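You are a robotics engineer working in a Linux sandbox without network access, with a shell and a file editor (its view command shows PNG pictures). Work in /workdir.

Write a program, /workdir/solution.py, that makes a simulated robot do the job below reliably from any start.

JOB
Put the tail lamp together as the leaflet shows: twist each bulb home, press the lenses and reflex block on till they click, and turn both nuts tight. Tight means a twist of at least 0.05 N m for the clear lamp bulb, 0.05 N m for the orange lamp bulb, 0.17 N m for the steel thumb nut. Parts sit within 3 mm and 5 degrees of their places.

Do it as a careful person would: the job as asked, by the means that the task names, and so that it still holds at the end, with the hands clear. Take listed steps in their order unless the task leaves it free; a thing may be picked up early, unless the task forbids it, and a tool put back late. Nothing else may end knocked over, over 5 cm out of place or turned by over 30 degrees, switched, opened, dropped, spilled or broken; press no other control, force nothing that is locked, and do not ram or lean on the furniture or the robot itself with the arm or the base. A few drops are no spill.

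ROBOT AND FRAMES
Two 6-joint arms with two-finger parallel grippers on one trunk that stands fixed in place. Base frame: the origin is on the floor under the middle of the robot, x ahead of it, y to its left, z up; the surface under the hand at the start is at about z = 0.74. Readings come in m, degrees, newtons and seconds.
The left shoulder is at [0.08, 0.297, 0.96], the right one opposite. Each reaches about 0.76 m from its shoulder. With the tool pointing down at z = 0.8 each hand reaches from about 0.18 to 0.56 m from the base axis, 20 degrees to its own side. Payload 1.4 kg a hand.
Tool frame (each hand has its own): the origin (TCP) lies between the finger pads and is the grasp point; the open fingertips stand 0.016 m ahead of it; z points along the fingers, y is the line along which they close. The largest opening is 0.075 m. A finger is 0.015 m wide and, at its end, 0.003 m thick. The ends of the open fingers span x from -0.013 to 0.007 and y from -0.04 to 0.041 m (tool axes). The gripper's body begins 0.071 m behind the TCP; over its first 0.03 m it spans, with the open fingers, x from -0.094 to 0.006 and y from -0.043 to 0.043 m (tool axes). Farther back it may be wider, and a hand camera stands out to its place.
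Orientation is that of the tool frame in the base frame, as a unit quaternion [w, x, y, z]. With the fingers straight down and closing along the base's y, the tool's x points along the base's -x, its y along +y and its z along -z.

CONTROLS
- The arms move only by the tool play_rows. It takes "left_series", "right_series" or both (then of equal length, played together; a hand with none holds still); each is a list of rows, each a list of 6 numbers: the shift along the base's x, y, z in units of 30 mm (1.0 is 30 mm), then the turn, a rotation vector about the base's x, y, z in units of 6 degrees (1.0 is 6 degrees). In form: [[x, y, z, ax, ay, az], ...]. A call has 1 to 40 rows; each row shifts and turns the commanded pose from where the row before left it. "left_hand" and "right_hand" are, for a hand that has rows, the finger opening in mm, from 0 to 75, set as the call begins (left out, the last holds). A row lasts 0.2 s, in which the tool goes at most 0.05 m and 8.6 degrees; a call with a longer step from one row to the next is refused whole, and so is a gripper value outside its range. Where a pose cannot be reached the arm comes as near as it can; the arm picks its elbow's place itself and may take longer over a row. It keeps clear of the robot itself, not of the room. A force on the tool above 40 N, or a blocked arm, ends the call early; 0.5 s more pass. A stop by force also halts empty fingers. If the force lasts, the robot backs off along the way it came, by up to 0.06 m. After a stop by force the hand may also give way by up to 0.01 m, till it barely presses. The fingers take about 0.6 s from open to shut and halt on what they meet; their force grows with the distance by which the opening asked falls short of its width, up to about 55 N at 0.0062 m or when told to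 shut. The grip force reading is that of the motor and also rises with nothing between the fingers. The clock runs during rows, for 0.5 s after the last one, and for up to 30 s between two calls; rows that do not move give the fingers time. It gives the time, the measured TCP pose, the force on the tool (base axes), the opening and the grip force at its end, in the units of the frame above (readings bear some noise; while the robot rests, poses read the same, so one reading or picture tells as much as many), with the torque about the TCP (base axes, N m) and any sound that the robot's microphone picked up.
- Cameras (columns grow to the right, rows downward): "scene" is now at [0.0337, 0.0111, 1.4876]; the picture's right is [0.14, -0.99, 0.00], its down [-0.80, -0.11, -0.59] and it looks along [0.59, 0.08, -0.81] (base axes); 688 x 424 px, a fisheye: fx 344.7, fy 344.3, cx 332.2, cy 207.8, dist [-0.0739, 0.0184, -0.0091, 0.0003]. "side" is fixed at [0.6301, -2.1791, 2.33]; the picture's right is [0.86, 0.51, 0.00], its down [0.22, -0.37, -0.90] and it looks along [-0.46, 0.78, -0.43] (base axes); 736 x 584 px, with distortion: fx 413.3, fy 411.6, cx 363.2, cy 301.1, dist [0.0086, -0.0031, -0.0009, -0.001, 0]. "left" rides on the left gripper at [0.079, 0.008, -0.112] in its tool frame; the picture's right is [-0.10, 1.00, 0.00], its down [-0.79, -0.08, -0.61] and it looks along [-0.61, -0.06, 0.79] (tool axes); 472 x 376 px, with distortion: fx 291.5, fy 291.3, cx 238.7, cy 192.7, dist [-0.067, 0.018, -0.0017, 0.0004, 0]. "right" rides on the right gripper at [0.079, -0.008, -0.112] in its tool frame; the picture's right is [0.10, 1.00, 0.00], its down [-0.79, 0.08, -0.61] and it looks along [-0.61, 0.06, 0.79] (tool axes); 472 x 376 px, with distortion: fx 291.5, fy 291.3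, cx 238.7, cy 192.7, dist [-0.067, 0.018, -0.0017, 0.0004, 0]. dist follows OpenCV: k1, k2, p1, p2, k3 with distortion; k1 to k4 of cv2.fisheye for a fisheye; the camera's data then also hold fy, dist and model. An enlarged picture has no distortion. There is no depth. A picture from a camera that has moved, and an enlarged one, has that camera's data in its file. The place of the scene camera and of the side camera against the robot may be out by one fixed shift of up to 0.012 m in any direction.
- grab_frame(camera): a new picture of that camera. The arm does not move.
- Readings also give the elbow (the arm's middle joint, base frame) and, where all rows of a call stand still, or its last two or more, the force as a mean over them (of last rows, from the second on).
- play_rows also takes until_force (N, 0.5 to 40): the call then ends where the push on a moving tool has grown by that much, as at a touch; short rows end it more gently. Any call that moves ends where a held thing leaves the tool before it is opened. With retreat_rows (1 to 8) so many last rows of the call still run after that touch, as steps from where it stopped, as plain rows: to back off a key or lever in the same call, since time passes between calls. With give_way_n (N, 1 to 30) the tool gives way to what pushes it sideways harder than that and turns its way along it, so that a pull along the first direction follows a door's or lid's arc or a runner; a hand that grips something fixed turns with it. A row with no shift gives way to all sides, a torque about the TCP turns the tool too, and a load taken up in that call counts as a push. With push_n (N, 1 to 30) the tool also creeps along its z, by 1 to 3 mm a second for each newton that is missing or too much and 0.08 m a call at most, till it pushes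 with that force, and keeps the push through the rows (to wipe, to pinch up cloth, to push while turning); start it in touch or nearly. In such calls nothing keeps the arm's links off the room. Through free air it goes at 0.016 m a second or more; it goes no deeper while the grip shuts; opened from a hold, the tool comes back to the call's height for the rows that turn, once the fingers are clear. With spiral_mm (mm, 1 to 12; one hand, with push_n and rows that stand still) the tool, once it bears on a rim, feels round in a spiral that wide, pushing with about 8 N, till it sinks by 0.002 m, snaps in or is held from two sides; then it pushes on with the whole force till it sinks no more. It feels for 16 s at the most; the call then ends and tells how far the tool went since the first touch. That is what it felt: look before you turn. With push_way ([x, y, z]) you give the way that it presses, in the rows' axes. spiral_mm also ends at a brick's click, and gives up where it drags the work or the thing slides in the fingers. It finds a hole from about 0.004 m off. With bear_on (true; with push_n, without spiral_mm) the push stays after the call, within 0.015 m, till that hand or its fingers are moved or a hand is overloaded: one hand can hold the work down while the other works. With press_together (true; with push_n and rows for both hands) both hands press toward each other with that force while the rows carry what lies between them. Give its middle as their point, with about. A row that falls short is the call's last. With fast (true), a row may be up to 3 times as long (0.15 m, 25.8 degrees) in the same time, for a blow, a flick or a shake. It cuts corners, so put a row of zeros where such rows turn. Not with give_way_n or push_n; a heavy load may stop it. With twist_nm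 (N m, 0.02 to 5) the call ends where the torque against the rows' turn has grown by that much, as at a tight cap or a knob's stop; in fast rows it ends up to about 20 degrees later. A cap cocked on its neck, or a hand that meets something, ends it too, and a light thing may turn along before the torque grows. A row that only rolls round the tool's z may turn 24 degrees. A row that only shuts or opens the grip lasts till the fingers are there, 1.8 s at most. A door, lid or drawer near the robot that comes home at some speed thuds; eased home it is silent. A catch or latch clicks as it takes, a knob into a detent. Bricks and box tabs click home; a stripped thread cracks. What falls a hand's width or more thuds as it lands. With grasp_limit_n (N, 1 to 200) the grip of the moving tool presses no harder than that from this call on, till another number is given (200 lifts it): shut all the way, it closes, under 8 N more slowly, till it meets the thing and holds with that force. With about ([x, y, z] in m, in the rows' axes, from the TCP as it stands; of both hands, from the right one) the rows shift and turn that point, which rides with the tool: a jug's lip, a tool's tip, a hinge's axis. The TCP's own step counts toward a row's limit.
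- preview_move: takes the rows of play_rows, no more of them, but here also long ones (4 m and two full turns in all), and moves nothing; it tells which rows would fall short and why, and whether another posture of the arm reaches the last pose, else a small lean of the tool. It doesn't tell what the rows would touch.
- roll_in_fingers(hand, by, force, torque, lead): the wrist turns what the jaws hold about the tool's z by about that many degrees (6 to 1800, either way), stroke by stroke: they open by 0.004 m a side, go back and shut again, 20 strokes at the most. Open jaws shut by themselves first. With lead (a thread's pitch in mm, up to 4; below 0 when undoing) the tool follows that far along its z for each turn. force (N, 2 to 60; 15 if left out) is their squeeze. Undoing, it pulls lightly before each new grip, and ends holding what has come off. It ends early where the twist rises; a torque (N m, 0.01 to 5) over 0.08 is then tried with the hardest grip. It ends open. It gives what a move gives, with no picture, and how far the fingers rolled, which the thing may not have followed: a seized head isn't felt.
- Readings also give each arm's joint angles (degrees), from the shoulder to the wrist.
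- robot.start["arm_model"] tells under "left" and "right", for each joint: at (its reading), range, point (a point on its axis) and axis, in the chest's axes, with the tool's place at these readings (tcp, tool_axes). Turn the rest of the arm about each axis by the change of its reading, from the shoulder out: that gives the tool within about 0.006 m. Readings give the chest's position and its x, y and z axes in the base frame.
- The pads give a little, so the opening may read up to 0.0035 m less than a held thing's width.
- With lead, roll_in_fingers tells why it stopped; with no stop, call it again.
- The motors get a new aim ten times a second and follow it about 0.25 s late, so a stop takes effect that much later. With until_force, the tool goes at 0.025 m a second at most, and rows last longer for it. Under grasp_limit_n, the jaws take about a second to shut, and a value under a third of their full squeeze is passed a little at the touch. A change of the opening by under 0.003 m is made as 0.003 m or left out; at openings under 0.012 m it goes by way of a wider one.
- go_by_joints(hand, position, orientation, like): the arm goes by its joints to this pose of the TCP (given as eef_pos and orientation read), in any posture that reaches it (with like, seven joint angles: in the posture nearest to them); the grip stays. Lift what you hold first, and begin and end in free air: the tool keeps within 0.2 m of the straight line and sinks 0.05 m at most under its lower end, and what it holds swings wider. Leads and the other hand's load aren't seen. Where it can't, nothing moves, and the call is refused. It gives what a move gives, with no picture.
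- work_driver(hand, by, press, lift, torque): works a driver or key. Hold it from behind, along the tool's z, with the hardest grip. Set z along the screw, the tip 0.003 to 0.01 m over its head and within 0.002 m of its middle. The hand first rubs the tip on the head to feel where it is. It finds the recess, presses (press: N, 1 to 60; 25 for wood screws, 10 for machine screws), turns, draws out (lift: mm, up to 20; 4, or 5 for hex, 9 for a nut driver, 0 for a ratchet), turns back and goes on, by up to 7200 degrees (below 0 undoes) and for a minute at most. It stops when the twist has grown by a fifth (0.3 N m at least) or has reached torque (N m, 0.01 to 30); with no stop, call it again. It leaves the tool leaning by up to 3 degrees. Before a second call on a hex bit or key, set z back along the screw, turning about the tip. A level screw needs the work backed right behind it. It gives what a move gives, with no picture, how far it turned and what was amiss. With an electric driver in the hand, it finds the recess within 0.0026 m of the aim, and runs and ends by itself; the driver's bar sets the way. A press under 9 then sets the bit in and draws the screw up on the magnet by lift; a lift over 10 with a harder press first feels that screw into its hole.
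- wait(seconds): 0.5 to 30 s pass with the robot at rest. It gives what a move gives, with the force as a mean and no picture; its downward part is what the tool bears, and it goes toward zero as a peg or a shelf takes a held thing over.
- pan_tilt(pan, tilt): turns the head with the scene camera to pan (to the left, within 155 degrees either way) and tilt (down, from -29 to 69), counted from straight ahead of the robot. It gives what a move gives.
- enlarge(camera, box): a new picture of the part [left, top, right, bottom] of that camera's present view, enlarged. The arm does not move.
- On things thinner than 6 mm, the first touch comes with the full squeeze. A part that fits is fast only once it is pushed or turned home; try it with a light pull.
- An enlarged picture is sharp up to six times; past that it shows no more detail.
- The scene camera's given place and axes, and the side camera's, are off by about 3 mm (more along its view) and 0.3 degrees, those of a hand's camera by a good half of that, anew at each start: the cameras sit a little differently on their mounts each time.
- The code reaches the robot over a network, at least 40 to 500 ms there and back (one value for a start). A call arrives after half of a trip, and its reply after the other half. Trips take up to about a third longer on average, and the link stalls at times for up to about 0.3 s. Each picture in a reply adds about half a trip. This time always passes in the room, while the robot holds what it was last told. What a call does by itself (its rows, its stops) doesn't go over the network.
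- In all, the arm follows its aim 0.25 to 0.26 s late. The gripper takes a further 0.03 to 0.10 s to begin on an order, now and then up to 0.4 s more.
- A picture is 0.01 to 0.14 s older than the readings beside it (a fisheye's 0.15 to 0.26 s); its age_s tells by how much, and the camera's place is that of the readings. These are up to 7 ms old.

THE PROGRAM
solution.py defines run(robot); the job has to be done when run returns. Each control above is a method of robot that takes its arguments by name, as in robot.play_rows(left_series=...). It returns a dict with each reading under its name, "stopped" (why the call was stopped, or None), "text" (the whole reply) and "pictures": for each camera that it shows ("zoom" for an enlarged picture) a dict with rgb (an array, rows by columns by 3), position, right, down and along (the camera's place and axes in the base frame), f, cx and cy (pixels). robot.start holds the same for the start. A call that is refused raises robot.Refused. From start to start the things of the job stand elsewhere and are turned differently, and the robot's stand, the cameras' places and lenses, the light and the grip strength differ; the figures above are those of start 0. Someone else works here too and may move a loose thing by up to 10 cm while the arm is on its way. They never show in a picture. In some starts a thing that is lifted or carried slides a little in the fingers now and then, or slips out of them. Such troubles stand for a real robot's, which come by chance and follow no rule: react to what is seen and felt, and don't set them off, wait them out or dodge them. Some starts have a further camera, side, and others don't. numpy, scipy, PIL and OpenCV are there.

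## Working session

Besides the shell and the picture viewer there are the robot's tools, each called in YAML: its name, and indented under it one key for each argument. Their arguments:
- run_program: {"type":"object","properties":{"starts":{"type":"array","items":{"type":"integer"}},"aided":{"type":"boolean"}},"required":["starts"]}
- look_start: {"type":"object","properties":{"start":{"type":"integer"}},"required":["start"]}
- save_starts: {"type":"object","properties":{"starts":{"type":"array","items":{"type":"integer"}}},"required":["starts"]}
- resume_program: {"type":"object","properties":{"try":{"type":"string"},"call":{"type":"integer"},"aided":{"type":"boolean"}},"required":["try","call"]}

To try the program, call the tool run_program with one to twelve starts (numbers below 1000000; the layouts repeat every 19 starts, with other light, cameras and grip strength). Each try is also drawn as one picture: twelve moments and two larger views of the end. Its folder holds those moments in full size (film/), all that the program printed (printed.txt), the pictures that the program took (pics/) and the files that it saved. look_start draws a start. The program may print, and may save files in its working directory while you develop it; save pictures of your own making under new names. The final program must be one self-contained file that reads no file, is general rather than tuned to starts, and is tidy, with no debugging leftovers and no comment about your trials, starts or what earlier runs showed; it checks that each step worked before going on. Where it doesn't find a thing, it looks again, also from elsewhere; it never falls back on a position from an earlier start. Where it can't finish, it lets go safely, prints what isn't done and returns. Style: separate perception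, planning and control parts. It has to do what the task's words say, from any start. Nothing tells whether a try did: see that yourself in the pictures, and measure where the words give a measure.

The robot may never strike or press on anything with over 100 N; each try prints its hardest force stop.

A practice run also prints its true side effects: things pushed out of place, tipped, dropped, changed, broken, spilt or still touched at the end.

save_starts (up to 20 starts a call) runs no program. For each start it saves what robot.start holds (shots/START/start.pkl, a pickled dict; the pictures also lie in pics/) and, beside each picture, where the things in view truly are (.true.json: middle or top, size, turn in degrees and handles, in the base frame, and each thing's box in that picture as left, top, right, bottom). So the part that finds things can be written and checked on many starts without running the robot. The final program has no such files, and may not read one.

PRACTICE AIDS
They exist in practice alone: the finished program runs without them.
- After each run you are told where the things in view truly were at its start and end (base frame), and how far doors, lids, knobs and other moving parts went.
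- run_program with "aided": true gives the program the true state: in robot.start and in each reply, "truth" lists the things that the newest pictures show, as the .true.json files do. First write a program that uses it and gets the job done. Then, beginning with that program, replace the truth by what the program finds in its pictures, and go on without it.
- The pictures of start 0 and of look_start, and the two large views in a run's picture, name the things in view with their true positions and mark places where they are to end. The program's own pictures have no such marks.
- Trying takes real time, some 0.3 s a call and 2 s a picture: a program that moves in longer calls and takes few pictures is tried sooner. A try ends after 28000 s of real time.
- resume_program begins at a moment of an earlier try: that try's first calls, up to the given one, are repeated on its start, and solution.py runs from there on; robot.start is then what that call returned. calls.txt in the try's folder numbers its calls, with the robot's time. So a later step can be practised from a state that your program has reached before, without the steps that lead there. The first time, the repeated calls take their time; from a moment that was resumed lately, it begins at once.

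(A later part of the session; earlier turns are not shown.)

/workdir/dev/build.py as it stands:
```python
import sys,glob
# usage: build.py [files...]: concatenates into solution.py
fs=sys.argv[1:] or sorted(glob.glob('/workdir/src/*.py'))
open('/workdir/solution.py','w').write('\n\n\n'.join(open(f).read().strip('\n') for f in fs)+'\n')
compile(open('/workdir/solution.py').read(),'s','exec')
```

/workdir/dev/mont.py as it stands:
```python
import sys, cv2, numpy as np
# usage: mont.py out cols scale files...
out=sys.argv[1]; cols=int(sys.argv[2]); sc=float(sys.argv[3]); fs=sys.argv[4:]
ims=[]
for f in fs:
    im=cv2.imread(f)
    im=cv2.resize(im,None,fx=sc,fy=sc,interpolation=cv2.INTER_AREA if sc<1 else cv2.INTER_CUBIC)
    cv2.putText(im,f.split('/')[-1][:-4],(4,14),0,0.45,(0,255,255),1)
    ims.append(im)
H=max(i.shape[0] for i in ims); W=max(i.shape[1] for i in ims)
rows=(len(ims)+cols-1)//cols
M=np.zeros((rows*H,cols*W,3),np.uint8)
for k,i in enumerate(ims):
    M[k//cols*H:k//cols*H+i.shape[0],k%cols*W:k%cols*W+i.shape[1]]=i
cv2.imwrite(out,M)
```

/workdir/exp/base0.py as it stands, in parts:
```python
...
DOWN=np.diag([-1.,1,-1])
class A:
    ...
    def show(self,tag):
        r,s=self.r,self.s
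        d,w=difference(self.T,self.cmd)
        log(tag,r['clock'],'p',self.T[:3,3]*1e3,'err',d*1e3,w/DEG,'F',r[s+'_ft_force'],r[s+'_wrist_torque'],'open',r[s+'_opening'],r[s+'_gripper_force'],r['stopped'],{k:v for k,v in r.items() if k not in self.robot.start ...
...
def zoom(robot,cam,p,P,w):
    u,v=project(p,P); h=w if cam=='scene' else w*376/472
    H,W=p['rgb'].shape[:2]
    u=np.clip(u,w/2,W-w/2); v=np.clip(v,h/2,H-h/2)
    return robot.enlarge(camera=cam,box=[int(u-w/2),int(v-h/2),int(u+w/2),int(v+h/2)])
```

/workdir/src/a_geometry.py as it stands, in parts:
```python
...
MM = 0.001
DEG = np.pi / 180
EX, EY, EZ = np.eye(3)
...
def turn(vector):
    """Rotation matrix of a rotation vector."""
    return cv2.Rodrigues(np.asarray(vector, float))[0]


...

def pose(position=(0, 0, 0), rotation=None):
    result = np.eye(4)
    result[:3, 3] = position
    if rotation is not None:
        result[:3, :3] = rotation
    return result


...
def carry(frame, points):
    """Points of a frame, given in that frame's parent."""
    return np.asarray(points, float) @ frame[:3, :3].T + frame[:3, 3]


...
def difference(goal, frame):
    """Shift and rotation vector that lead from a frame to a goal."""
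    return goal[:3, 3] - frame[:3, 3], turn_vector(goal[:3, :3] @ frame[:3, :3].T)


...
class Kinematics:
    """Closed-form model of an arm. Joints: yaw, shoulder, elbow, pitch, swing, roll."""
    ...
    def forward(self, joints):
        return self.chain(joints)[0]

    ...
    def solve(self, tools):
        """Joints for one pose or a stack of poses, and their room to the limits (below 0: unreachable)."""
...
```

run_program:
  starts: [3]
  aided: true

```text
start 3: the program ran to its end; ended at 51 s after 44 calls; force stops 0; side effects: none; picture: runs/004_start3/film.png
truly, at the start (base frame, m): lamp back plate middle [0.589, -0.036, 0.758], turned -91.0 degrees; lamp reflector middle [0.498, 0.299, 0.751], turned 47.0 degrees; lamp reflector middle [0.497, 0.165, 0.751], turned -77.0 degrees; lamp reflector middle [0.648, 0.296, 0.751], turned -92.0 degrees; lamp reflector middle [0.43, 0.055, 0.751], turned -60.0 degrees; lamp rim middle [0.705, -0.023, 0.746], turned -88.0 degrees; clear lamp bulb middle [0.428, -0.274, 0.751], turned 161.0 degrees; orange lamp bulb middle [0.732, -0.259, 0.751], turned 72.0 degrees; clear lamp bulb middle [0.395, -0.132, 0.751], turned -164.0 degrees; clear lamp bulb middle [0.401, -0.05, 0.751], turned 157.0 degrees; red lens middle [0.549, -0.42, 0.769], turned -120.0 degrees; orange lens middle [0.546, -0.321, 0.769], turned -172.0 degrees; clear lens middle [0.431, -0.498, 0.769], turned 44.0 degrees; red lens middle [0.685, -0.35, 0.769], turned -59.0 degrees; red reflex block middle [0.487, -0.158, 0.753], turned -147.0 degrees; steel thumb nut middle [0.568, 0.366, 0.748], turned 123.0 degrees
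truly, at the end (base frame, m): lamp back plate middle [0.589, -0.036, 0.758], turned -91.0 degrees; lamp reflector middle [0.498, 0.299, 0.751], turned 47.0 degrees; lamp reflector middle [0.497, 0.165, 0.751], turned -77.0 degrees; lamp reflector middle [0.648, 0.296, 0.751], turned -92.0 degrees; lamp reflector middle [0.43, 0.055, 0.751], turned -60.0 degrees; lamp rim middle [0.705, -0.023, 0.746], turned -88.0 degrees; clear lamp bulb middle [0.428, -0.274, 0.751], turned 161.0 degrees; orange lamp bulb middle [0.732, -0.259, 0.751], turned 72.0 degrees; clear lamp bulb middle [0.395, -0.132, 0.751], turned -164.0 degrees; clear lamp bulb middle [0.401, -0.05, 0.751], turned 157.0 degrees; red lens middle [0.549, -0.42, 0.769], turned -120.0 degrees; orange lens middle [0.546, -0.321, 0.769], turned -172.0 degrees; clear lens middle [0.431, -0.498, 0.769], turned 44.0 degrees; red lens middle [0.685, -0.35, 0.769], turned -59.0 degrees; red reflex block middle [0.487, -0.158, 0.753], turned -147.0 degrees; steel thumb nut middle [0.63, 0.229, 0.748], turned 19.0 degrees
```

```bash
cd /workdir; cat runs/004*/log.txt | cut -c1-200 | head -30; ls runs/004*/pics/*.png | xargs -n1 basename | tr '\n' ' '
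```

```text
side [-35.67  28.62 134.41 -73.04 -54.34 124.69] -8.689039113160533
side2 [-29.77  28.72 116.35 -55.09 -60.24 -55.31] 25.759637873411105
back [-34.63  18.2  129.38 -57.59 -55.38  34.69] 29.40785593044671
 room -15 4.2 p [ 351.5  231.2 1023.5] err [-28.5  81.2 -26.5] [-0.11  0.   -0.23] F [-6.6, 2.2, -5.0] [0.02, -0.06, -0.07] open 0.075 0.0 None {'left hand out of reach, approached as far as the arm c
 room 29 9.8 p [350.2  10.4 974.3] err [-29.79  80.4  -25.71] [0.16 0.33 0.47] F [-1.2, 0.7, 1.1] [0.0, 0.04, 0.01] open 0.075 0.0 None {'left_mean force': [-2.14, 1.08, 0.8], 'right_mean force': [0.0
[[ 0.56  0.83  0.01  0.35]
 [ 0.01  0.01 -1.    0.01]
 [-0.83  0.56 -0.    0.97]
 [ 0.    0.    0.    1.  ]]
 room -9 14.3 p [350.2  10.3 973.4] err [-29.79  80.3  -26.61] [ 0.11  7.47 -0.05] F [-1.3, 0.3, 0.2] [-0.01, -0.02, 0.04] open 0.075 0.1 None {'left hand out of reach, approached as far as the arm ca
[[ 0.89 -0.46 -0.    0.35]
 [-0.   -0.   -1.    0.01]
 [ 0.46  0.89 -0.    0.97]
 [ 0.    0.    0.    1.  ]]
 room 29 19.6 p [351.   11.1 972.3] err [-28.99  81.1  -27.71] [-0.24  7.11  0.23] F [-0.8, -0.4, -0.9] [0.0, -0.02, 0.04] open 0.0249 0.0 None {'left_mean force': [-1.47, 0.03, 0.24], 'right_mean for
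[[ 0.46  0.89  0.    0.35]
 [-0.    0.01 -1.    0.01]
 [-0.89  0.46  0.    0.97]
 [ 0.    0.    0.    1.  ]]
 room 29 22.6 p [350.2  10.8 972.3] err [-29.79  80.8  -27.71] [-0.21  7.04 -0.06] F [-0.6, 0.8, 0.5] [-0.01, 0.0, 0.02] open 0.0 38.4 None {'left_mean force': [-1.52, 0.28, -0.53], 'right_mean force'
[[ 0.46  0.89 -0.    0.35]
 [-0.    0.   -1.    0.01]
 [-0.89  0.46  0.    0.97]
 [ 0.    0.    0.    1.  ]]
 room -0 28.7 p [350.  229.4 972.4] err [-30.   79.4 -27.6] [-0.23 -0.34  6.65] F [-7.0, 0.4, -2.3] [-0.05, -0.07, 0.01] open 0.0748 0.1 None {}
 room 21 31.2 p [469.3 376.3 822.4] err [-28.7  77.3 -28.6] [-1.09 -0.35  7.29] F [6.7, 1.6, -1.0] [-0.02, 0.12, 0.0] open 0.0748 0.1 None {}
 room 24 32.7 p [470.7 378.9 779.2] err [-27.3  79.9 -26.8] [-1.09 -0.57  7.29] F [-0.9, 0.0, 0.3] [0.02, 0.01, -0.01] open 0.0748 0.0 None {'left_mean force': [-0.46, -0.75, 1.61], 'right_mean force'
 room 21 34.4 p [466.8 378.7 817.8] err [-31.2  79.7 -33.2] [-1.09 -0.    7.29] F [0.1, -0.7, -1.1] [0.02, -0.05, 0.0] open 0.0748 0.0 None {}
 room 20 35.9 p [536.8 448.6 820. ] err [-31.2  82.6 -28. ] [-2.77 -0.56  6.34] F [-7.7, -2.7, 0.1] [0.08, -0.03, 0.02] open 0.0748 0.1 None {}
 room 22 37.4 p [540.1 449.  777.2] err [-27.9  83.  -25.8] [-2.76 -0.78  6.33] F [-0.6, 0.0, -0.1] [0.0, 0.03, -0.03] open 0.0748 0.2 None {'left_mean force': [-1.2, -0.36, 1.35], 'right_mean force':
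000_left.png 000_right.png 000_scene.png 002_scene.png 006_zoom.png 007_zoom.png 008_left.png 009_zoom.png 011_zoom.png 012_zoom.png 013_left.png 015_zoom.png 017_zoom.png 018_zoom.png 019_left.png 021_zoom.png 023_zoom.png 024_zoom.png 025_left.png 026_zoom.png 031_left.png 032_zoom.png 037_left.png 038_zoom.png 043_left.png 044_zoom.png 049_left.png 050_zoom.png 
```

```bash
cd /workdir && P=runs/004_start3/pics; python3 dev/mont.py view/a.png 3 0.85 $P/006_zoom.png $P/011_zoom.png $P/023_zoom.png $P/007_zoom.png $P/012_zoom.png $P/018_zoom.png; python3 dev/mont.py view/b.png 3 1.1 $P/008_left.png $P/019_left.png $P/025_left.png $P/049_left.png $P/021_zoom.png $P/026_zoom.png; grep -o "{'left hand out.*" runs/004_start3/log.txt | head -2
```

```text
{'left hand out of reach, approached as far as the arm can': 'row 9 (row 9: joint 4 at its end (1 is at the shoulder); short by 0.008 m and 0.0 degrees)'}
{'left hand out of reach, approached as far as the arm can': 'row 13 (row 13: joint 4, 6 at its end (1 is at the shoulder); short by 0.001 m and 7.0 degrees)'}
```

View /workdir/view/a.png

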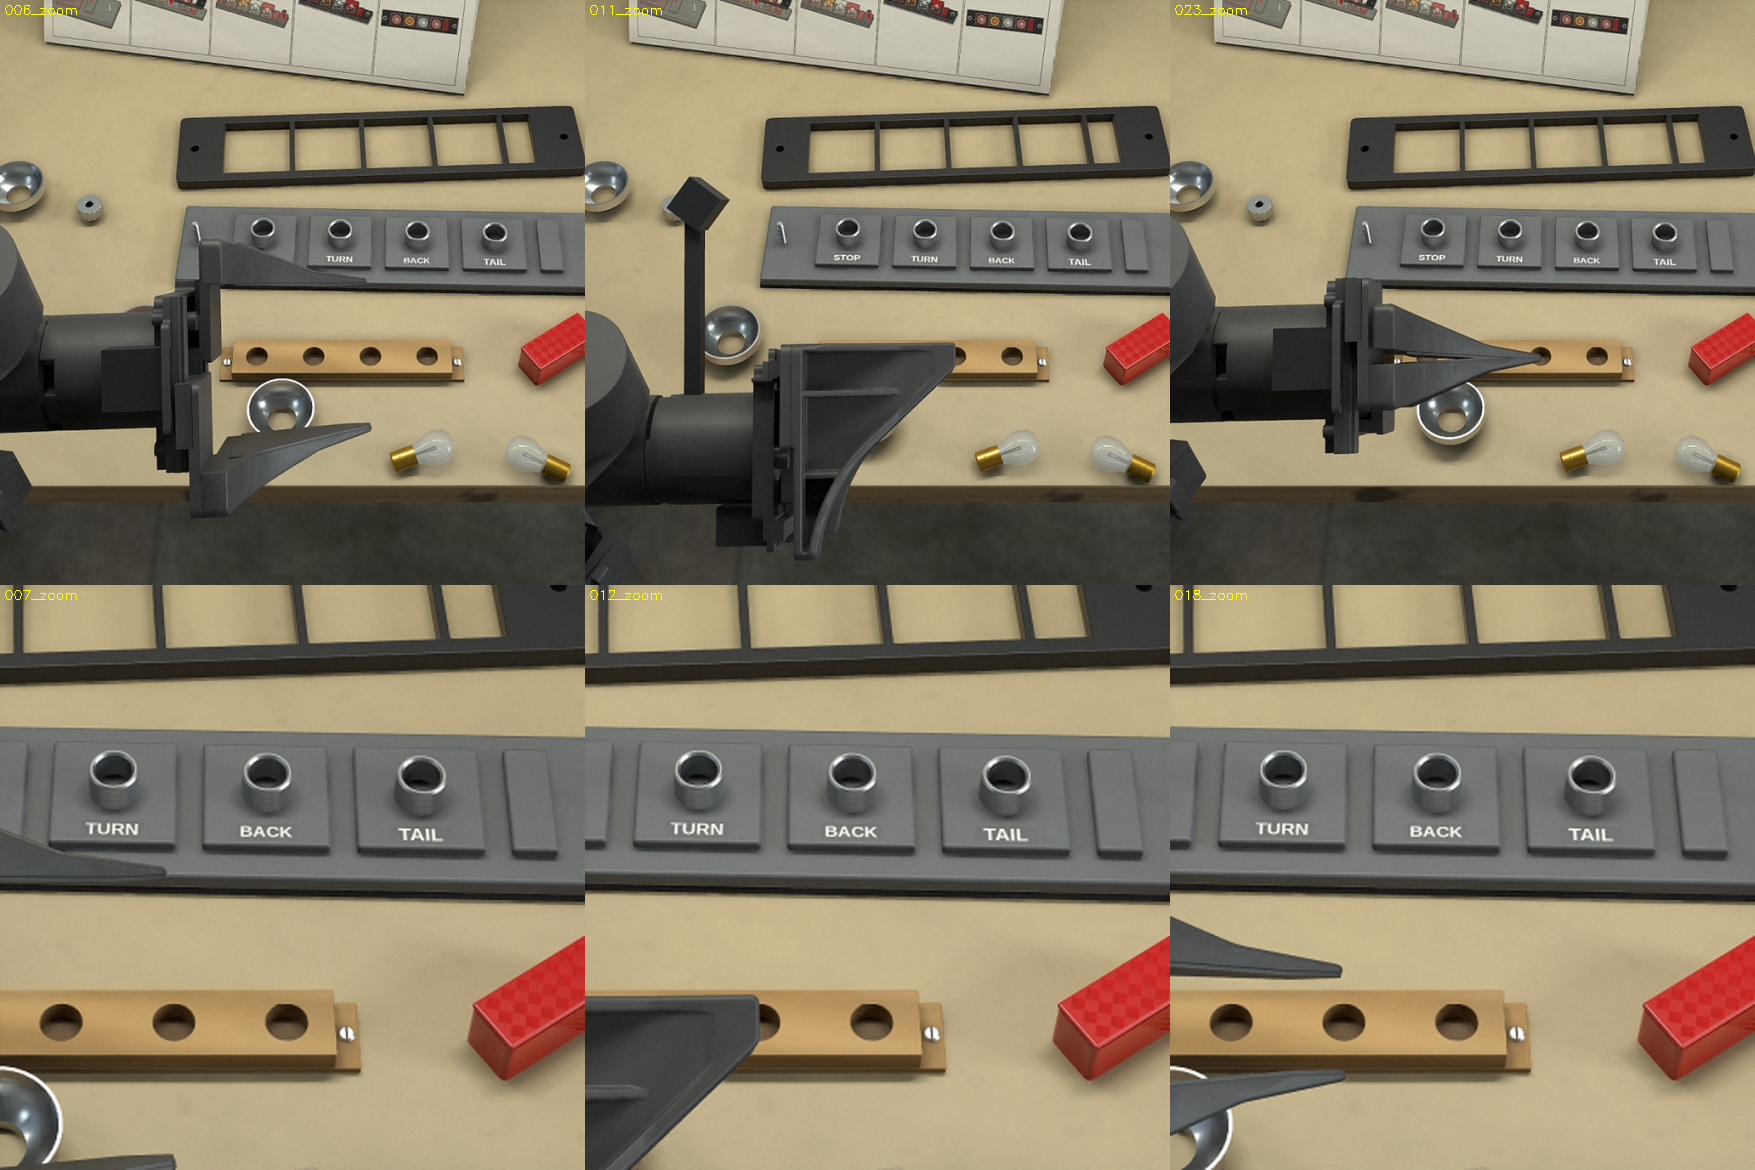

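View /workdir/view/b.png

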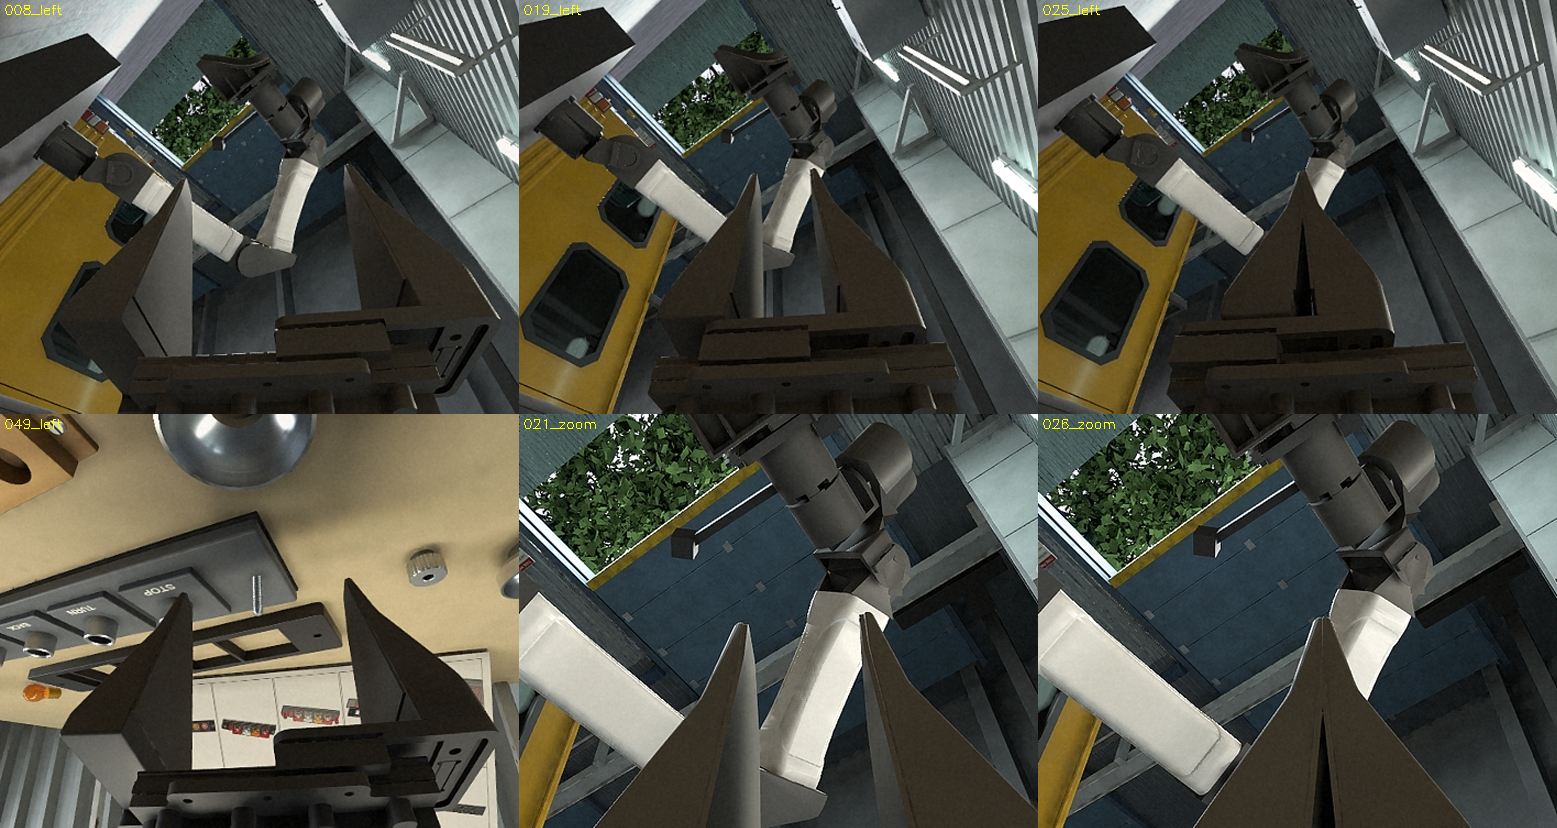

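```bash
cd /workdir && cat > dev/reach.py <<'E'
exec(open('src/a_geometry.py').read())
K=Kinematics('left'); DOWN=np.diag([-1.,1,-1])
ths=np.arange(-50,61,10)
psis=np.arange(0,181,5)
for z in (.76,.85):
  print('z',z,'; rows r; cols tilt',ths)
  for r in (.2,.25,.3,.35,.4,.45,.48,.5,.52,.54,.56,.58,.6,.62,.64,.66,.68,.7,.72):
    out=[]
    for th in ths:
        T=np.array([pose([.06+r,.3,z],turn(EZ*p*DEG)@turn(-EY*th*DEG)@DOWN) for p in psis])
        ok=K.solve(T)[1]>0
        out.append('%3d-%3d%s'%(psis[ok].min(),psis[ok].max(),' ' if ok.sum()==(psis[ok].max()-psis[ok].min())/5+1 else '*') if ok.any() else '   .    ')
    print('%.2f'%r,' '.join(out))
E
python3 dev/reach.py
```

```text
z 0.76 ; rows r; cols tilt [-50 -40 -30 -20 -10   0  10  20  30  40  50  60]
0.20   0-145    0-140    0-140    0-140    0-130    0-125    0-115    0-110    0-100   40- 90   45- 75   45- 65 
0.25   0-140    0-140    0-135    0-135    0-130    0-125    0-115    0-110    0-100    0- 90   30- 85   35- 75 
0.30  45-135    0-135    0-130    0-130    0-125    0-120    0-115    0-110    0-100    0- 95    0- 85   15- 80 
0.35  65-130   45-130    0-130    0-125    0-125    0-120    0-115    0-110    0-105    0- 95    0- 90    0- 80 
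0.40  75-125   65-125   50-125    0-125    0-125    0-120    0-115    0-110    0-105    0-100    0- 90    0- 85 
0.45  85-125   80-125   70-125   60-125   30-120    0-120    0-115    0-110    0-105    0-100    0- 95    0- 85 
0.48  95-125   90-125   85-125   75-125   65-120    0-120    0-115    0-110    0-105    0-100    0- 95    0- 85 
0.50 100-120   95-125   90-125   85-120   80-120   55-120    0-115    0-110    0-100    0- 95    0- 90    0- 85 
0.52 105-120  100-125  100-125   95-120   90-120   85-120    0-115    0- 95    0- 90    0- 85    0- 80    0- 80 
0.54 105-120  105-120  105-120  105-120  105-120  110-120     .       0- 70    0- 75    0- 75    0- 75    0- 75 
0.56 110-120  110-120  110-120  115-120  120-120     .        .       0- 35    0- 60    0- 70    0- 70    0- 70 
0.58 115-120  115-120  120-120  120-120     .        .        .        .       0- 45    0- 60    0- 65    0- 65 
0.60 120-120  120-120     .        .        .        .        .        .       0- 25    0- 50    0- 60    0- 60 
0.62    .        .        .        .        .        .        .        .        .       0- 40    0- 50    0- 55 
0.64    .        .        .        .        .        .        .        .        .       0- 20    0- 40    0- 50 
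0.66    .        .        .        .        .        .        .        .        .        .       0- 30    0- 45 
0.68    .        .        .        .        .        .        .        .        .        .       0- 10    0- 35 
0.70    .        .        .        .        .        .        .        .        .        .        .       0- 20 
0.72    .        .        .        .        .        .        .        .        .        .        .        .    
z 0.85 ; rows r; cols tilt [-50 -40 -30 -20 -10   0  10  20  30  40  50  60]
0.20   0-140    0-145    0-145    0-140    0-130    0-125    0-115    0-110    0-100    0- 90   25- 75   35- 65 
0.25  45-140    0-140    0-135    0-135    0-130    0-125    0-115    0-110    0-100    0- 90    0- 85   30- 75 
0.30  60-135   45-135    0-130    0-130    0-125    0-120    0-115    0-110    0-100    0- 95    0- 85    0- 80 
0.35  75-130   60-130   45-130    0-125    0-125    0-120    0-115    0-110    0-105    0- 95    0- 90    0- 80 
0.40  80-125   75-125   65-125   45-125    0-125    0-120    0-115    0-110    0-105    0-100    0- 90    0- 85 
0.45  90-125   85-125   80-125   70-125   50-120    0-120    0-115    0-110    0-105    0-100    0- 95    0- 85 
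0.48  95-125   90-125   85-125   80-125   75-120   50-120    0-115    0-110    0-100    0- 95    0- 90    0- 85 
0.50 100-120   95-125   95-125   90-120   90-120   80-120    0-115    0-100    0- 90    0- 85    0- 85    0- 80 
0.52 105-120  100-125  100-125  100-120  100-120  105-120     .       0- 75    0- 80    0- 80    0- 80    0- 80 
0.54 105-120  105-120  105-120  110-120  115-120     .        .       0- 40    0- 65    0- 70    0- 75    0- 75 
0.56 110-120  110-120  115-120  120-120     .        .        .        .       0- 50    0- 60    0- 65    0- 70 
0.58 115-120  115-120  120-120     .        .        .        .        .       0- 35    0- 55    0- 60    0- 65 
0.60 120-120     .        .        .        .        .        .        .        .       0- 45    0- 55    0- 60 
0.62    .        .        .        .        .        .        .        .        .       0- 30    0- 45    0- 55 
0.64    .        .        .        .        .        .        .        .        .        .       0- 40    0- 50 
0.66    .        .        .        .        .        .        .        .        .        .       0- 25    0- 40 
0.68    .        .        .        .        .        .        .        .        .        .        .       0- 30 
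0.70    .        .        .        .        .        .        .        .        .        .        .       0- 20 
0.72    .        .        .        .        .        .        .        .        .        .        .        .    
```

```bash
cd /workdir && cat >> exp/base0.py <<'E'
def jmv(a,goal,tag='',hand=None,still=0,**kw):
    q0=a.K.solve(a.cmd)[0]; q1,room=a.K.solve(goal)
    assert room>0,(tag,q1/DEG,room/DEG)
    n=1
    while True:
        Ts=[a.cmd]+[a.K.forward(q0+(q1-q0)*t) for t in np.linspace(0,1,n+1)[1:]]
        rows=np.array([np.r_[d/.03,w/DEG/6] for d,w in (difference(b,c) for c,b in zip(Ts,Ts[1:]))])
        if np.linalg.norm(rows[:,:3],axis=1).max()<1.4 and np.linalg.norm(rows[:,3:],axis=1).max()<1.35: break
        n+=1
    if hand is not None: kw[a.s+'_hand']=hand
    a.r=a.robot.play_rows(**{a.s+'_series':rows.tolist()+[[0]*6]*still},**kw)
    a.cmd=goal; a.show(tag)
def tool(a,P,psi,th,lean=0):
    P=np.array(P); az=np.arctan2(P[1]-a.K.root[1],P[0]-.06)
    return pose(P,turn(EZ*(az+psi*DEG))@turn(-EY*th*DEG)@turn(EX*lean*DEG)@DOWN)
REC=[]
def rec(tag,a,g):
    p=list(g['pictures'].values())[0]
    REC.append(dict(tag=tag,side=a.s if a else None,r={k:v for k,v in a.r.items() if k not in('pictures','text')} if a else None,pic=p,truth=g.get('truth')))
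    return p
E
cat > exp/e3.py <<'E'
def run(robot):
    L=A(robot,'left'); R=A(robot,'right')
    robot.pan_tilt(pan=0,tilt=55)
    p=rec('scene',None,robot.grab_frame(camera='scene'))
    th=robot.start['truth']; th=th['things'] if isinstance(th,dict) else th
    pl=np.array(th[0]['centre'])
    for y in (-.3,0,.3): rec('survey',None,zoom(robot,'scene',p,pl+[0,y,0],190))
    for y in (-.1,.1):
        for x in (-.08,.08): rec('splate',None,zoom(robot,'scene',p,pl+[x,y,0],110))
    for a,ys in ((L,(.15,.05)),(R,(-.15,-.03))):
        for y in ys:
            for h,psi,t in ((.16,0,30),(.07,0,25),(.07,40,30),(.07,-40,30),(.06,0,40),(.07,0,5),(.07,110,-10),(.07,-110,-10)):
                T=tool(a,pl+[0,y,h],psi,t)
                if a.K.solve(T)[1]<=0: continue
                jmv(a,T,still=2)
                rec('plate',a,robot.enlarge(camera=a.s,box=[0,0,472,376]))
                if h<.1 and psi==0:
                    g=rec('raw',a,robot.grab_frame(camera=a.s))
                    rec('platez',a,zoom(robot,a.s,g,pl+[0,y,0],200))
        for x in th:
            P=np.array(x['centre'])
            if x['name'] in('lamp back plate','lamp rim') or (P[1]>-.05)!=(a is L): continue
            for t in (0,15,30):
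                T=tool(a,[P[0],P[1],.835],0,t)
                if a.K.solve(T)[1]>0: break
            else: continue
            jmv(a,T,still=2)
            g=rec('raw',a,robot.grab_frame(camera=a.s))
            rec('wide '+x['name'],a,robot.enlarge(camera=a.s,box=[0,0,472,376]))
            rec(x['name'],a,zoom(robot,a.s,g,P,240 if 'lens' in x['name'] else 160))
        jmv(a,tool(a,[.25,.5*a.K.mirror,.95],0,0))
    pickle.dump(REC,open('rec.pkl','wb'))
E
python3 dev/build.py src/a_geometry.py exp/base0.py exp/e3.py
```

```text
(no output)
```

run_program:
  starts: [18]
  aided: true

```text
start 18: the program ran to its end; ended at 149 s after 147 calls; force stops 0; side effects: none; picture: runs/005_start18/film.png
truly, at the start (base frame, m): lamp back plate middle [0.464, -0.063, 0.758], turned -87.0 degrees; lamp reflector middle [0.33, 0.133, 0.751], turned -11.0 degrees; lamp reflector middle [0.334, 0.271, 0.751], turned 128.0 degrees; lamp reflector middle [0.486, 0.407, 0.751], turned 43.0 degrees; lamp reflector middle [0.684, 0.329, 0.751], turned 26.0 degrees; lamp rim middle [0.578, -0.037, 0.746], turned -93.0 degrees; clear lamp bulb middle [0.379, 0.184, 0.751], turned -123.0 degrees; orange lamp bulb middle [0.316, 0.064, 0.751], turned -175.0 degrees; clear lamp bulb middle [0.485, 0.216, 0.751], turned -106.0 degrees; clear lamp bulb middle [0.617, 0.262, 0.751], turned 50.0 degrees; red lens middle [0.582, -0.301, 0.769], turned -17.0 degrees; orange lens middle [0.402, -0.338, 0.769], turned 26.0 degrees; clear lens middle [0.513, -0.505, 0.769], turned -179.0 degrees; red lens middle [0.579, -0.407, 0.769], turned -64.0 degrees; red reflex block middle [0.358, -0.192, 0.753], turned 65.0 degrees; steel thumb nut middle [0.539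, 0.277, 0.748], turned -69.0 degrees
truly, at the end (base frame, m): lamp back plate middle [0.464, -0.063, 0.758], turned -87.0 degrees; lamp reflector middle [0.33, 0.133, 0.751], turned -11.0 degrees; lamp reflector middle [0.334, 0.271, 0.751], turned 128.0 degrees; lamp reflector middle [0.486, 0.407, 0.751], turned 43.0 degrees; lamp reflector middle [0.684, 0.329, 0.751], turned 26.0 degrees; lamp rim middle [0.578, -0.037, 0.746], turned -93.0 degrees; clear lamp bulb middle [0.379, 0.184, 0.751], turned -123.0 degrees; orange lamp bulb middle [0.316, 0.064, 0.751], turned -175.0 degrees; clear lamp bulb middle [0.485, 0.216, 0.751], turned -106.0 degrees; clear lamp bulb middle [0.617, 0.262, 0.751], turned 50.0 degrees; red lens middle [0.582, -0.301, 0.769], turned -17.0 degrees; orange lens middle [0.402, -0.338, 0.769], turned 26.0 degrees; clear lens middle [0.513, -0.505, 0.769], turned -179.0 degrees; red lens middle [0.579, -0.407, 0.769], turned -64.0 degrees; red reflex block middle [0.358, -0.192, 0.753], turned 65.0 degrees; steel thumb nut middle [0.628, 0.191, 0.748], turned 153.0 degrees
```

```bash
cd /workdir; cut -c1-150 runs/005*/log.txt | head -12; df -h . | tail -1; python3 - <<'E'
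import pickle,cv2,numpy as np
R=pickle.load(open('/workdir/runs/005_start18/rec.pkl','rb'))
print([(i,r['tag']) for i,r in enumerate(R) if r['tag']!='raw' and 'wide' not in r['tag']])
for i in (1,4,8,11): print({k:v for k,v in R[i]['pic'].items() if k in('f','cx','cy')},R[i]['pic']['rgb'].shape)
ims=[]
for i,r in enumerate(R):
    if r['tag'] not in('scene','survey','splate','plate','raw','platez') and 'wide' not in r['tag']:
        im=r['pic']['rgb'][:,:,::-1].copy(); cv2.putText(im,str(i),(4,16),0,.6,(0,255,255),1); ims.append(im)
while len(ims)%4: ims.append(ims[0]*0)
cv2.imwrite('/workdir/view/a.png',np.vstack([np.hstack(ims[i:i+4]) for i in range(0,len(ims),4)]))
E
```

```text
 6.3 p [460.9  90.3 919.9] err [-3.1  3.3  1.9] [ 0.32  0.19 -0.05] F [-1.6, 0.1, -0.3] [0.03, -0.02, -0.01] open 0.075 0.1 None {'left_mean force': [
 8.0 p [463.9  87.7 831.6] err [-0.1  0.7  3.6] [ 0.06 -0.37 -0.14] F [-2.1, 0.6, 0.4] [0.0, 0.02, -0.01] open 0.075 0.0 None {'left_mean force': [-1.
 10.6 p [464.4  87.5 829.7] err [0.4 0.5 1.7] [-0.11 -0.07 -0.23] F [-0.6, 1.4, 1.0] [0.02, 0.0, -0.02] open 0.075 0.0 None {'left_mean force': [0.61,
 13.9 p [464.4  86.7 829. ] err [ 0.4 -0.3  1. ] [ 0.3  -0.18  0.23] F [-0.4, 0.0, 0.9] [0.03, 0.0, 0.03] open 0.075 0.1 None {'left_mean force': [-0.
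 16.3 p [463.   88.3 814.3] err [-1.   1.3 -3.7] [ 0.14  0.56 -0.29] F [1.6, -1.3, -0.3] [0.03, -0.03, -0.02] open 0.075 0.1 None {'left_mean force': 
 18.6 p [465.1  87.6 830.6] err [1.1 0.6 2.6] [-0.16 -0.39  0.01] F [0.2, 0.3, 0.5] [-0.02, -0.02, 0.02] open 0.075 0.0 None {'left_mean force': [-4.1
 22.8 p [462.1  86.9 823.6] err [-1.9 -0.1 -4.4] [ 0.35  0.33 -0.21] F [2.2, -0.9, 0.1] [0.07, 0.02, 0.01] open 0.075 0.1 None {'left_mean force': [4.
 29.6 p [463.1  88.1 825. ] err [-0.9  1.1 -3. ] [-0.12  0.1   0.42] F [1.0, -1.3, -0.7] [-0.05, 0.0, -0.02] open 0.075 0.0 None {'left_mean force': [
 33.5 p [463.  -10.6 913.2] err [-1.   2.4 -4.8] [ 0.72  0.59 -0.17] F [-0.7, -0.2, -0.9] [0.02, 0.0, 0.02] open 0.075 0.1 None {'left_mean force': [-
 35.3 p [464.6 -12.3 831.9] err [0.6 0.7 3.9] [-0.01 -0.4   0.02] F [1.6, -0.3, 1.2] [0.03, 0.04, 0.04] open 0.075 0.0 None {'left_mean force': [1.57,
 37.9 p [464.9 -12.2 829.5] err [0.9 0.8 1.5] [-0.2   0.09 -0.15] F [-1.6, 1.2, -0.3] [-0.02, 0.03, -0.02] open 0.075 0.0 None {'left_mean force': [-1
 41.2 p [462.2 -11.4 824.9] err [-1.8  1.6 -3.1] [0.5  0.03 0.21] F [-0.3, -0.8, -0.9] [0.01, 0.0, 0.0] open 0.075 0.1 None {'left_mean force': [1.81,
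/dev/vda        252G  1.6G   80G   2% /
[(0, 'scene'), (1, 'survey'), (2, 'survey'), (3, 'survey'), (4, 'splate'), (5, 'splate'), (6, 'splate'), (7, 'splate'), (8, 'plate'), (9, 'plate'), (11, 'platez'), (12, 'plate'), (13, 'plate'), (14, 'plate'), (16, 'platez'), (17, 'plate'), (19, 'platez'), (20, 'plate'), (21, 'plate'), (22, 'plate'), (23, 'plate'), (25, 'platez'), (26, 'plate'), (27, 'plate'), (28, 'plate'), (30, 'platez'), (31, 'plate'), (32, 'plate'), (35, 'lamp reflector'), (38, 'lamp reflector'), (41, 'lamp reflector'), (44, 'clear lamp bulb'), (47, 'orange lamp bulb'), (50, 'clear lamp bulb'), (53, 'clear lamp bulb'), (56, 'steel thumb nut'), (57, 'plate'), (58, 'plate'), (60, 'platez'), (61, 'plate'), (62, 'plate'), (63, 'plate'), (65, 'platez'), (66, 'plate'), (68, 'platez'), (69, 'plate'), (70, 'plate'), (71, 'plate'), (72, 'plate'), (74, 'platez'), (75, 'plate'), (76, 'plate'), (77, 'plate'), (79, 'platez'), (80, 'plate'), (82, 'platez'), (83, 'plate'), (84, 'plate'), (87, 'red lens'), (90, 'orange lens'), (93, 'clear lens'), (96, 'red lens'), (99, 'red reflex block')]
{'f': 887.1, 'cx': -111.1, 'cy': 255.1} (688, 688, 3)
{'f': 1927.3, 'cx': -77.6, 'cy': 8.0} (688, 688, 3)
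{'f': 275.1, 'cx': 239.0, 'cy': 191.8} (376, 472, 3)
{'f': 663.9, 'cx': 256.9, 'cy': 453.0} (376, 472, 3)
```

View /workdir/view/a.png

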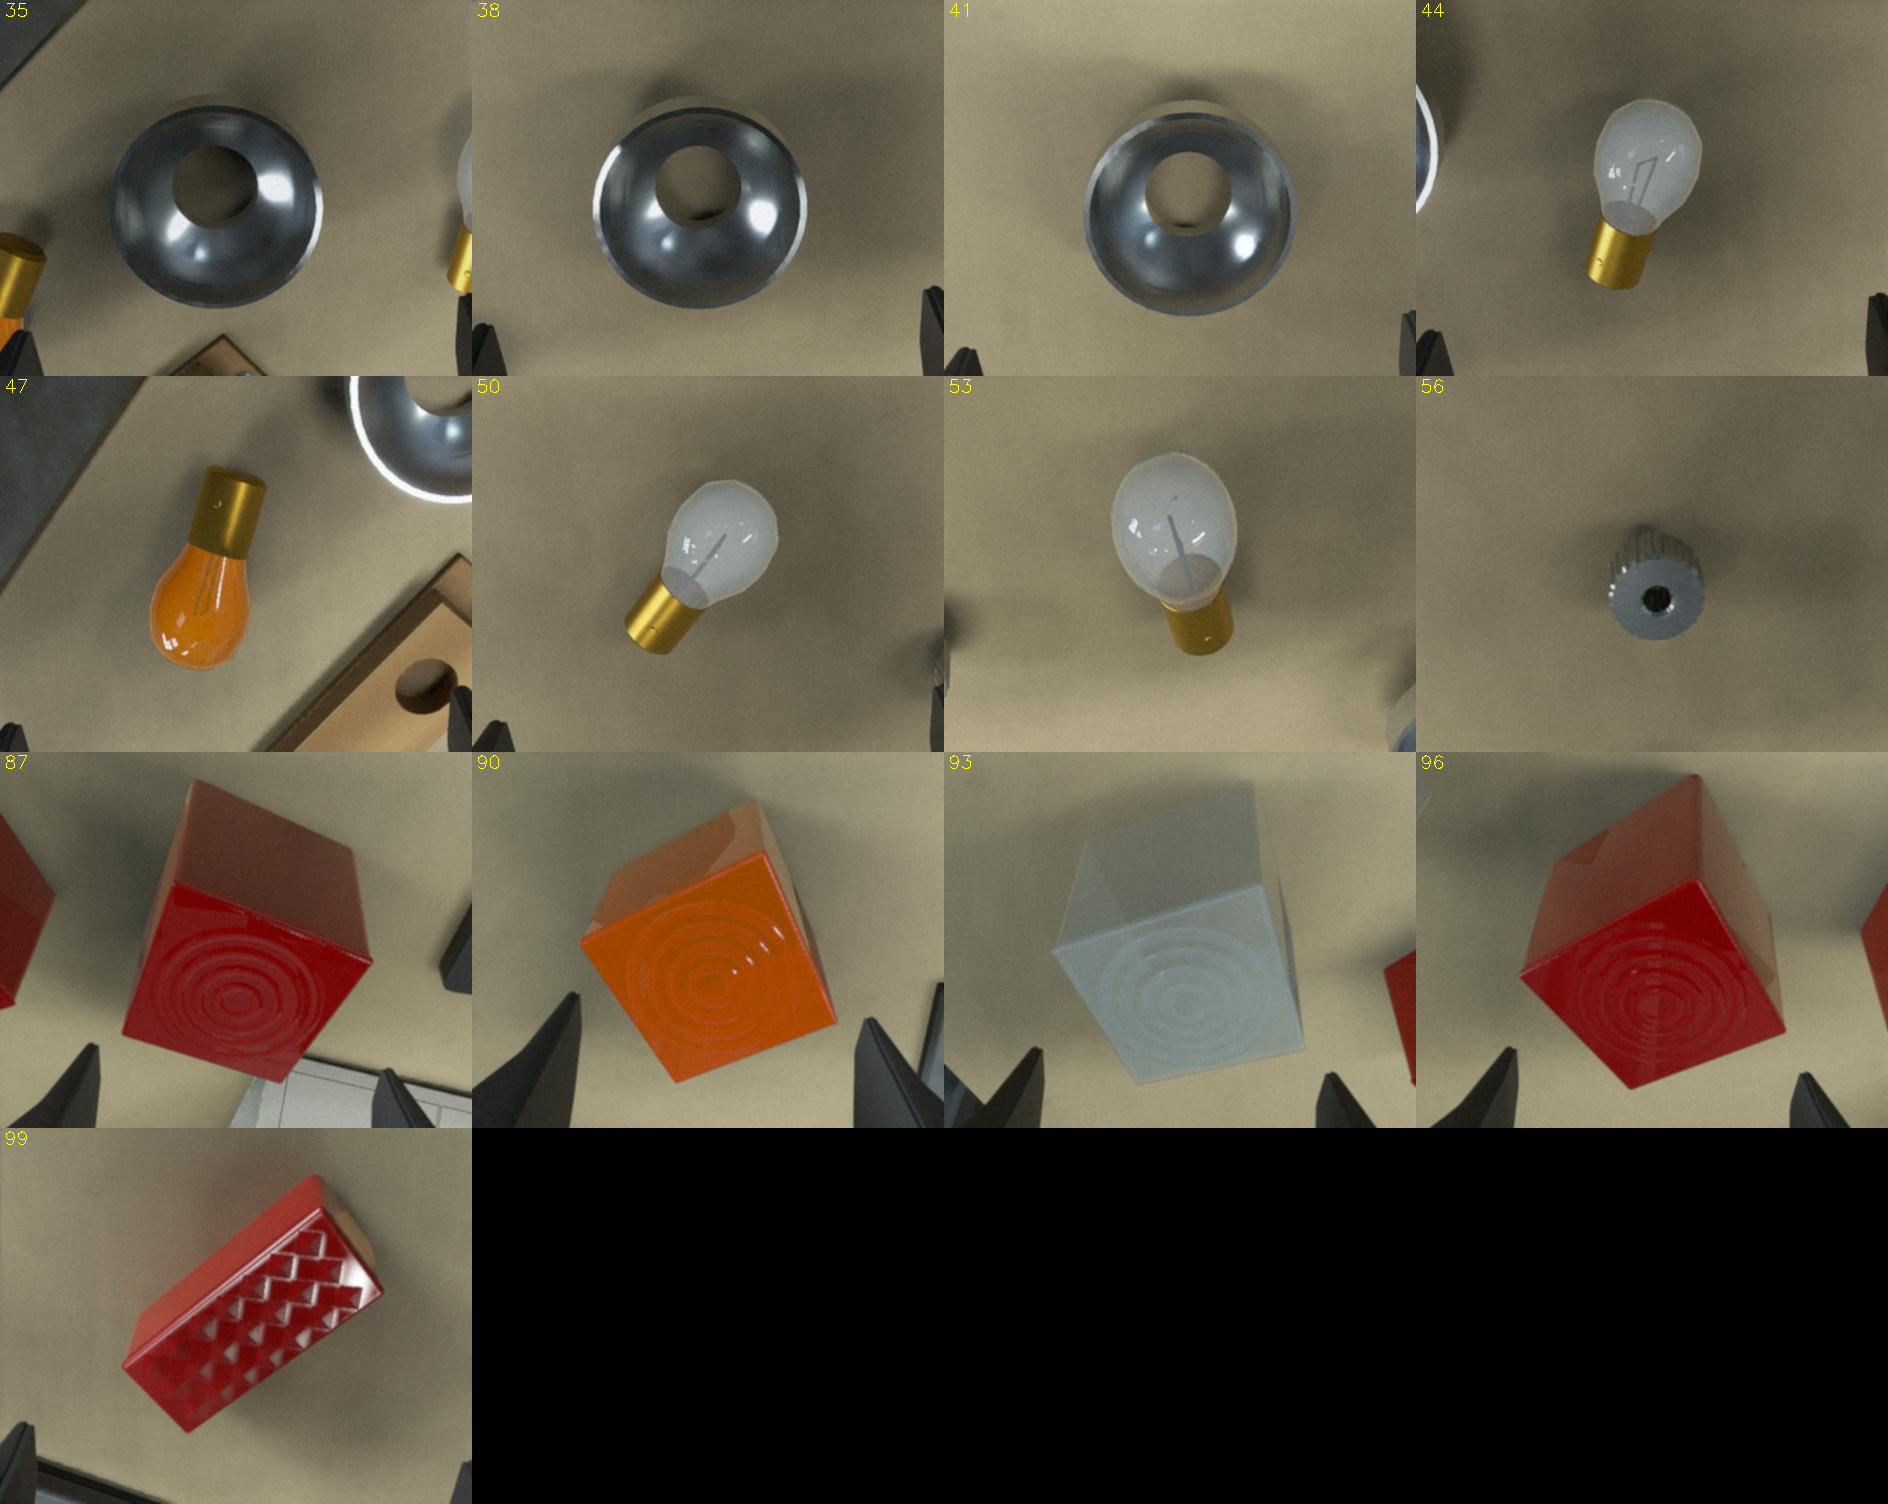

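```bash
cd /workdir && cat > dev/rect.py <<'E'
exec(open('src/a_geometry.py').read())
import pickle
R=pickle.load(open('runs/005_start18/rec.pkl','rb'))
def rect(ps,F,xr,yr,z,s=4):
    xs=np.arange(xr[0],xr[1],1/s); ys=np.arange(yr[1],yr[0],-1/s)
    X,Y=np.meshgrid(xs,ys); P=carry(F,np.stack([X,Y,X*0+z],-1)*MM)
    out=np.zeros(X.shape+(3,),np.uint8)
    for p in ps:
        d=P-p['position']; u=p['cx']+p['f']*(d@p['right'])/(d@p['along']); v=p['cy']+p['f']*(d@p['down'])/(d@p['along'])
        im=cv2.remap(p['rgb'][:,:,::-1].copy(),u.astype('f4'),v.astype('f4'),cv2.INTER_CUBIC); m=(u>1)&(u<686)&(v>1)&(v<686); out[m]=im[m]
    out=(255*(out/255)**.6).astype(np.uint8)
    for x in range(-200,201,10):
        if xr[0]<x<xr[1]:
            u=int((x-xr[0])*s); cv2.line(out,(u,0),(u,8),(0,0,255)); 
            if x%20==0: cv2.putText(out,str(x),(u-12,20),0,.35,(0,0,255))
            for y in range(-100,101,10):
                if yr[0]<y<yr[1]: cv2.circle(out,(u,int((yr[1]-y)*s)),1,(0,255,0) if y else (0,0,255),-1)
    return out
ps=[r['pic'] for r in R[4:8]]
a=rect(ps,pose([.464,-.063,.74],turn(EZ*-87*DEG)),(-205,205),(-60,60),12)
b=rect(ps,pose([.578,-.037,.74],turn(EZ*-93*DEG)),(-205,205),(-60,60),12)
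c=np.hstack([cv2.resize((255*(R[i]['pic']['rgb'][:,:,::-1]/255)**.7).astype(np.uint8),(547,436)) for i in (9,20,69)])[:,:1640]
cv2.imwrite('view/a.png',np.vstack([a,b,c]))
E
python3 dev/rect.py
```

```text
(no output)
```

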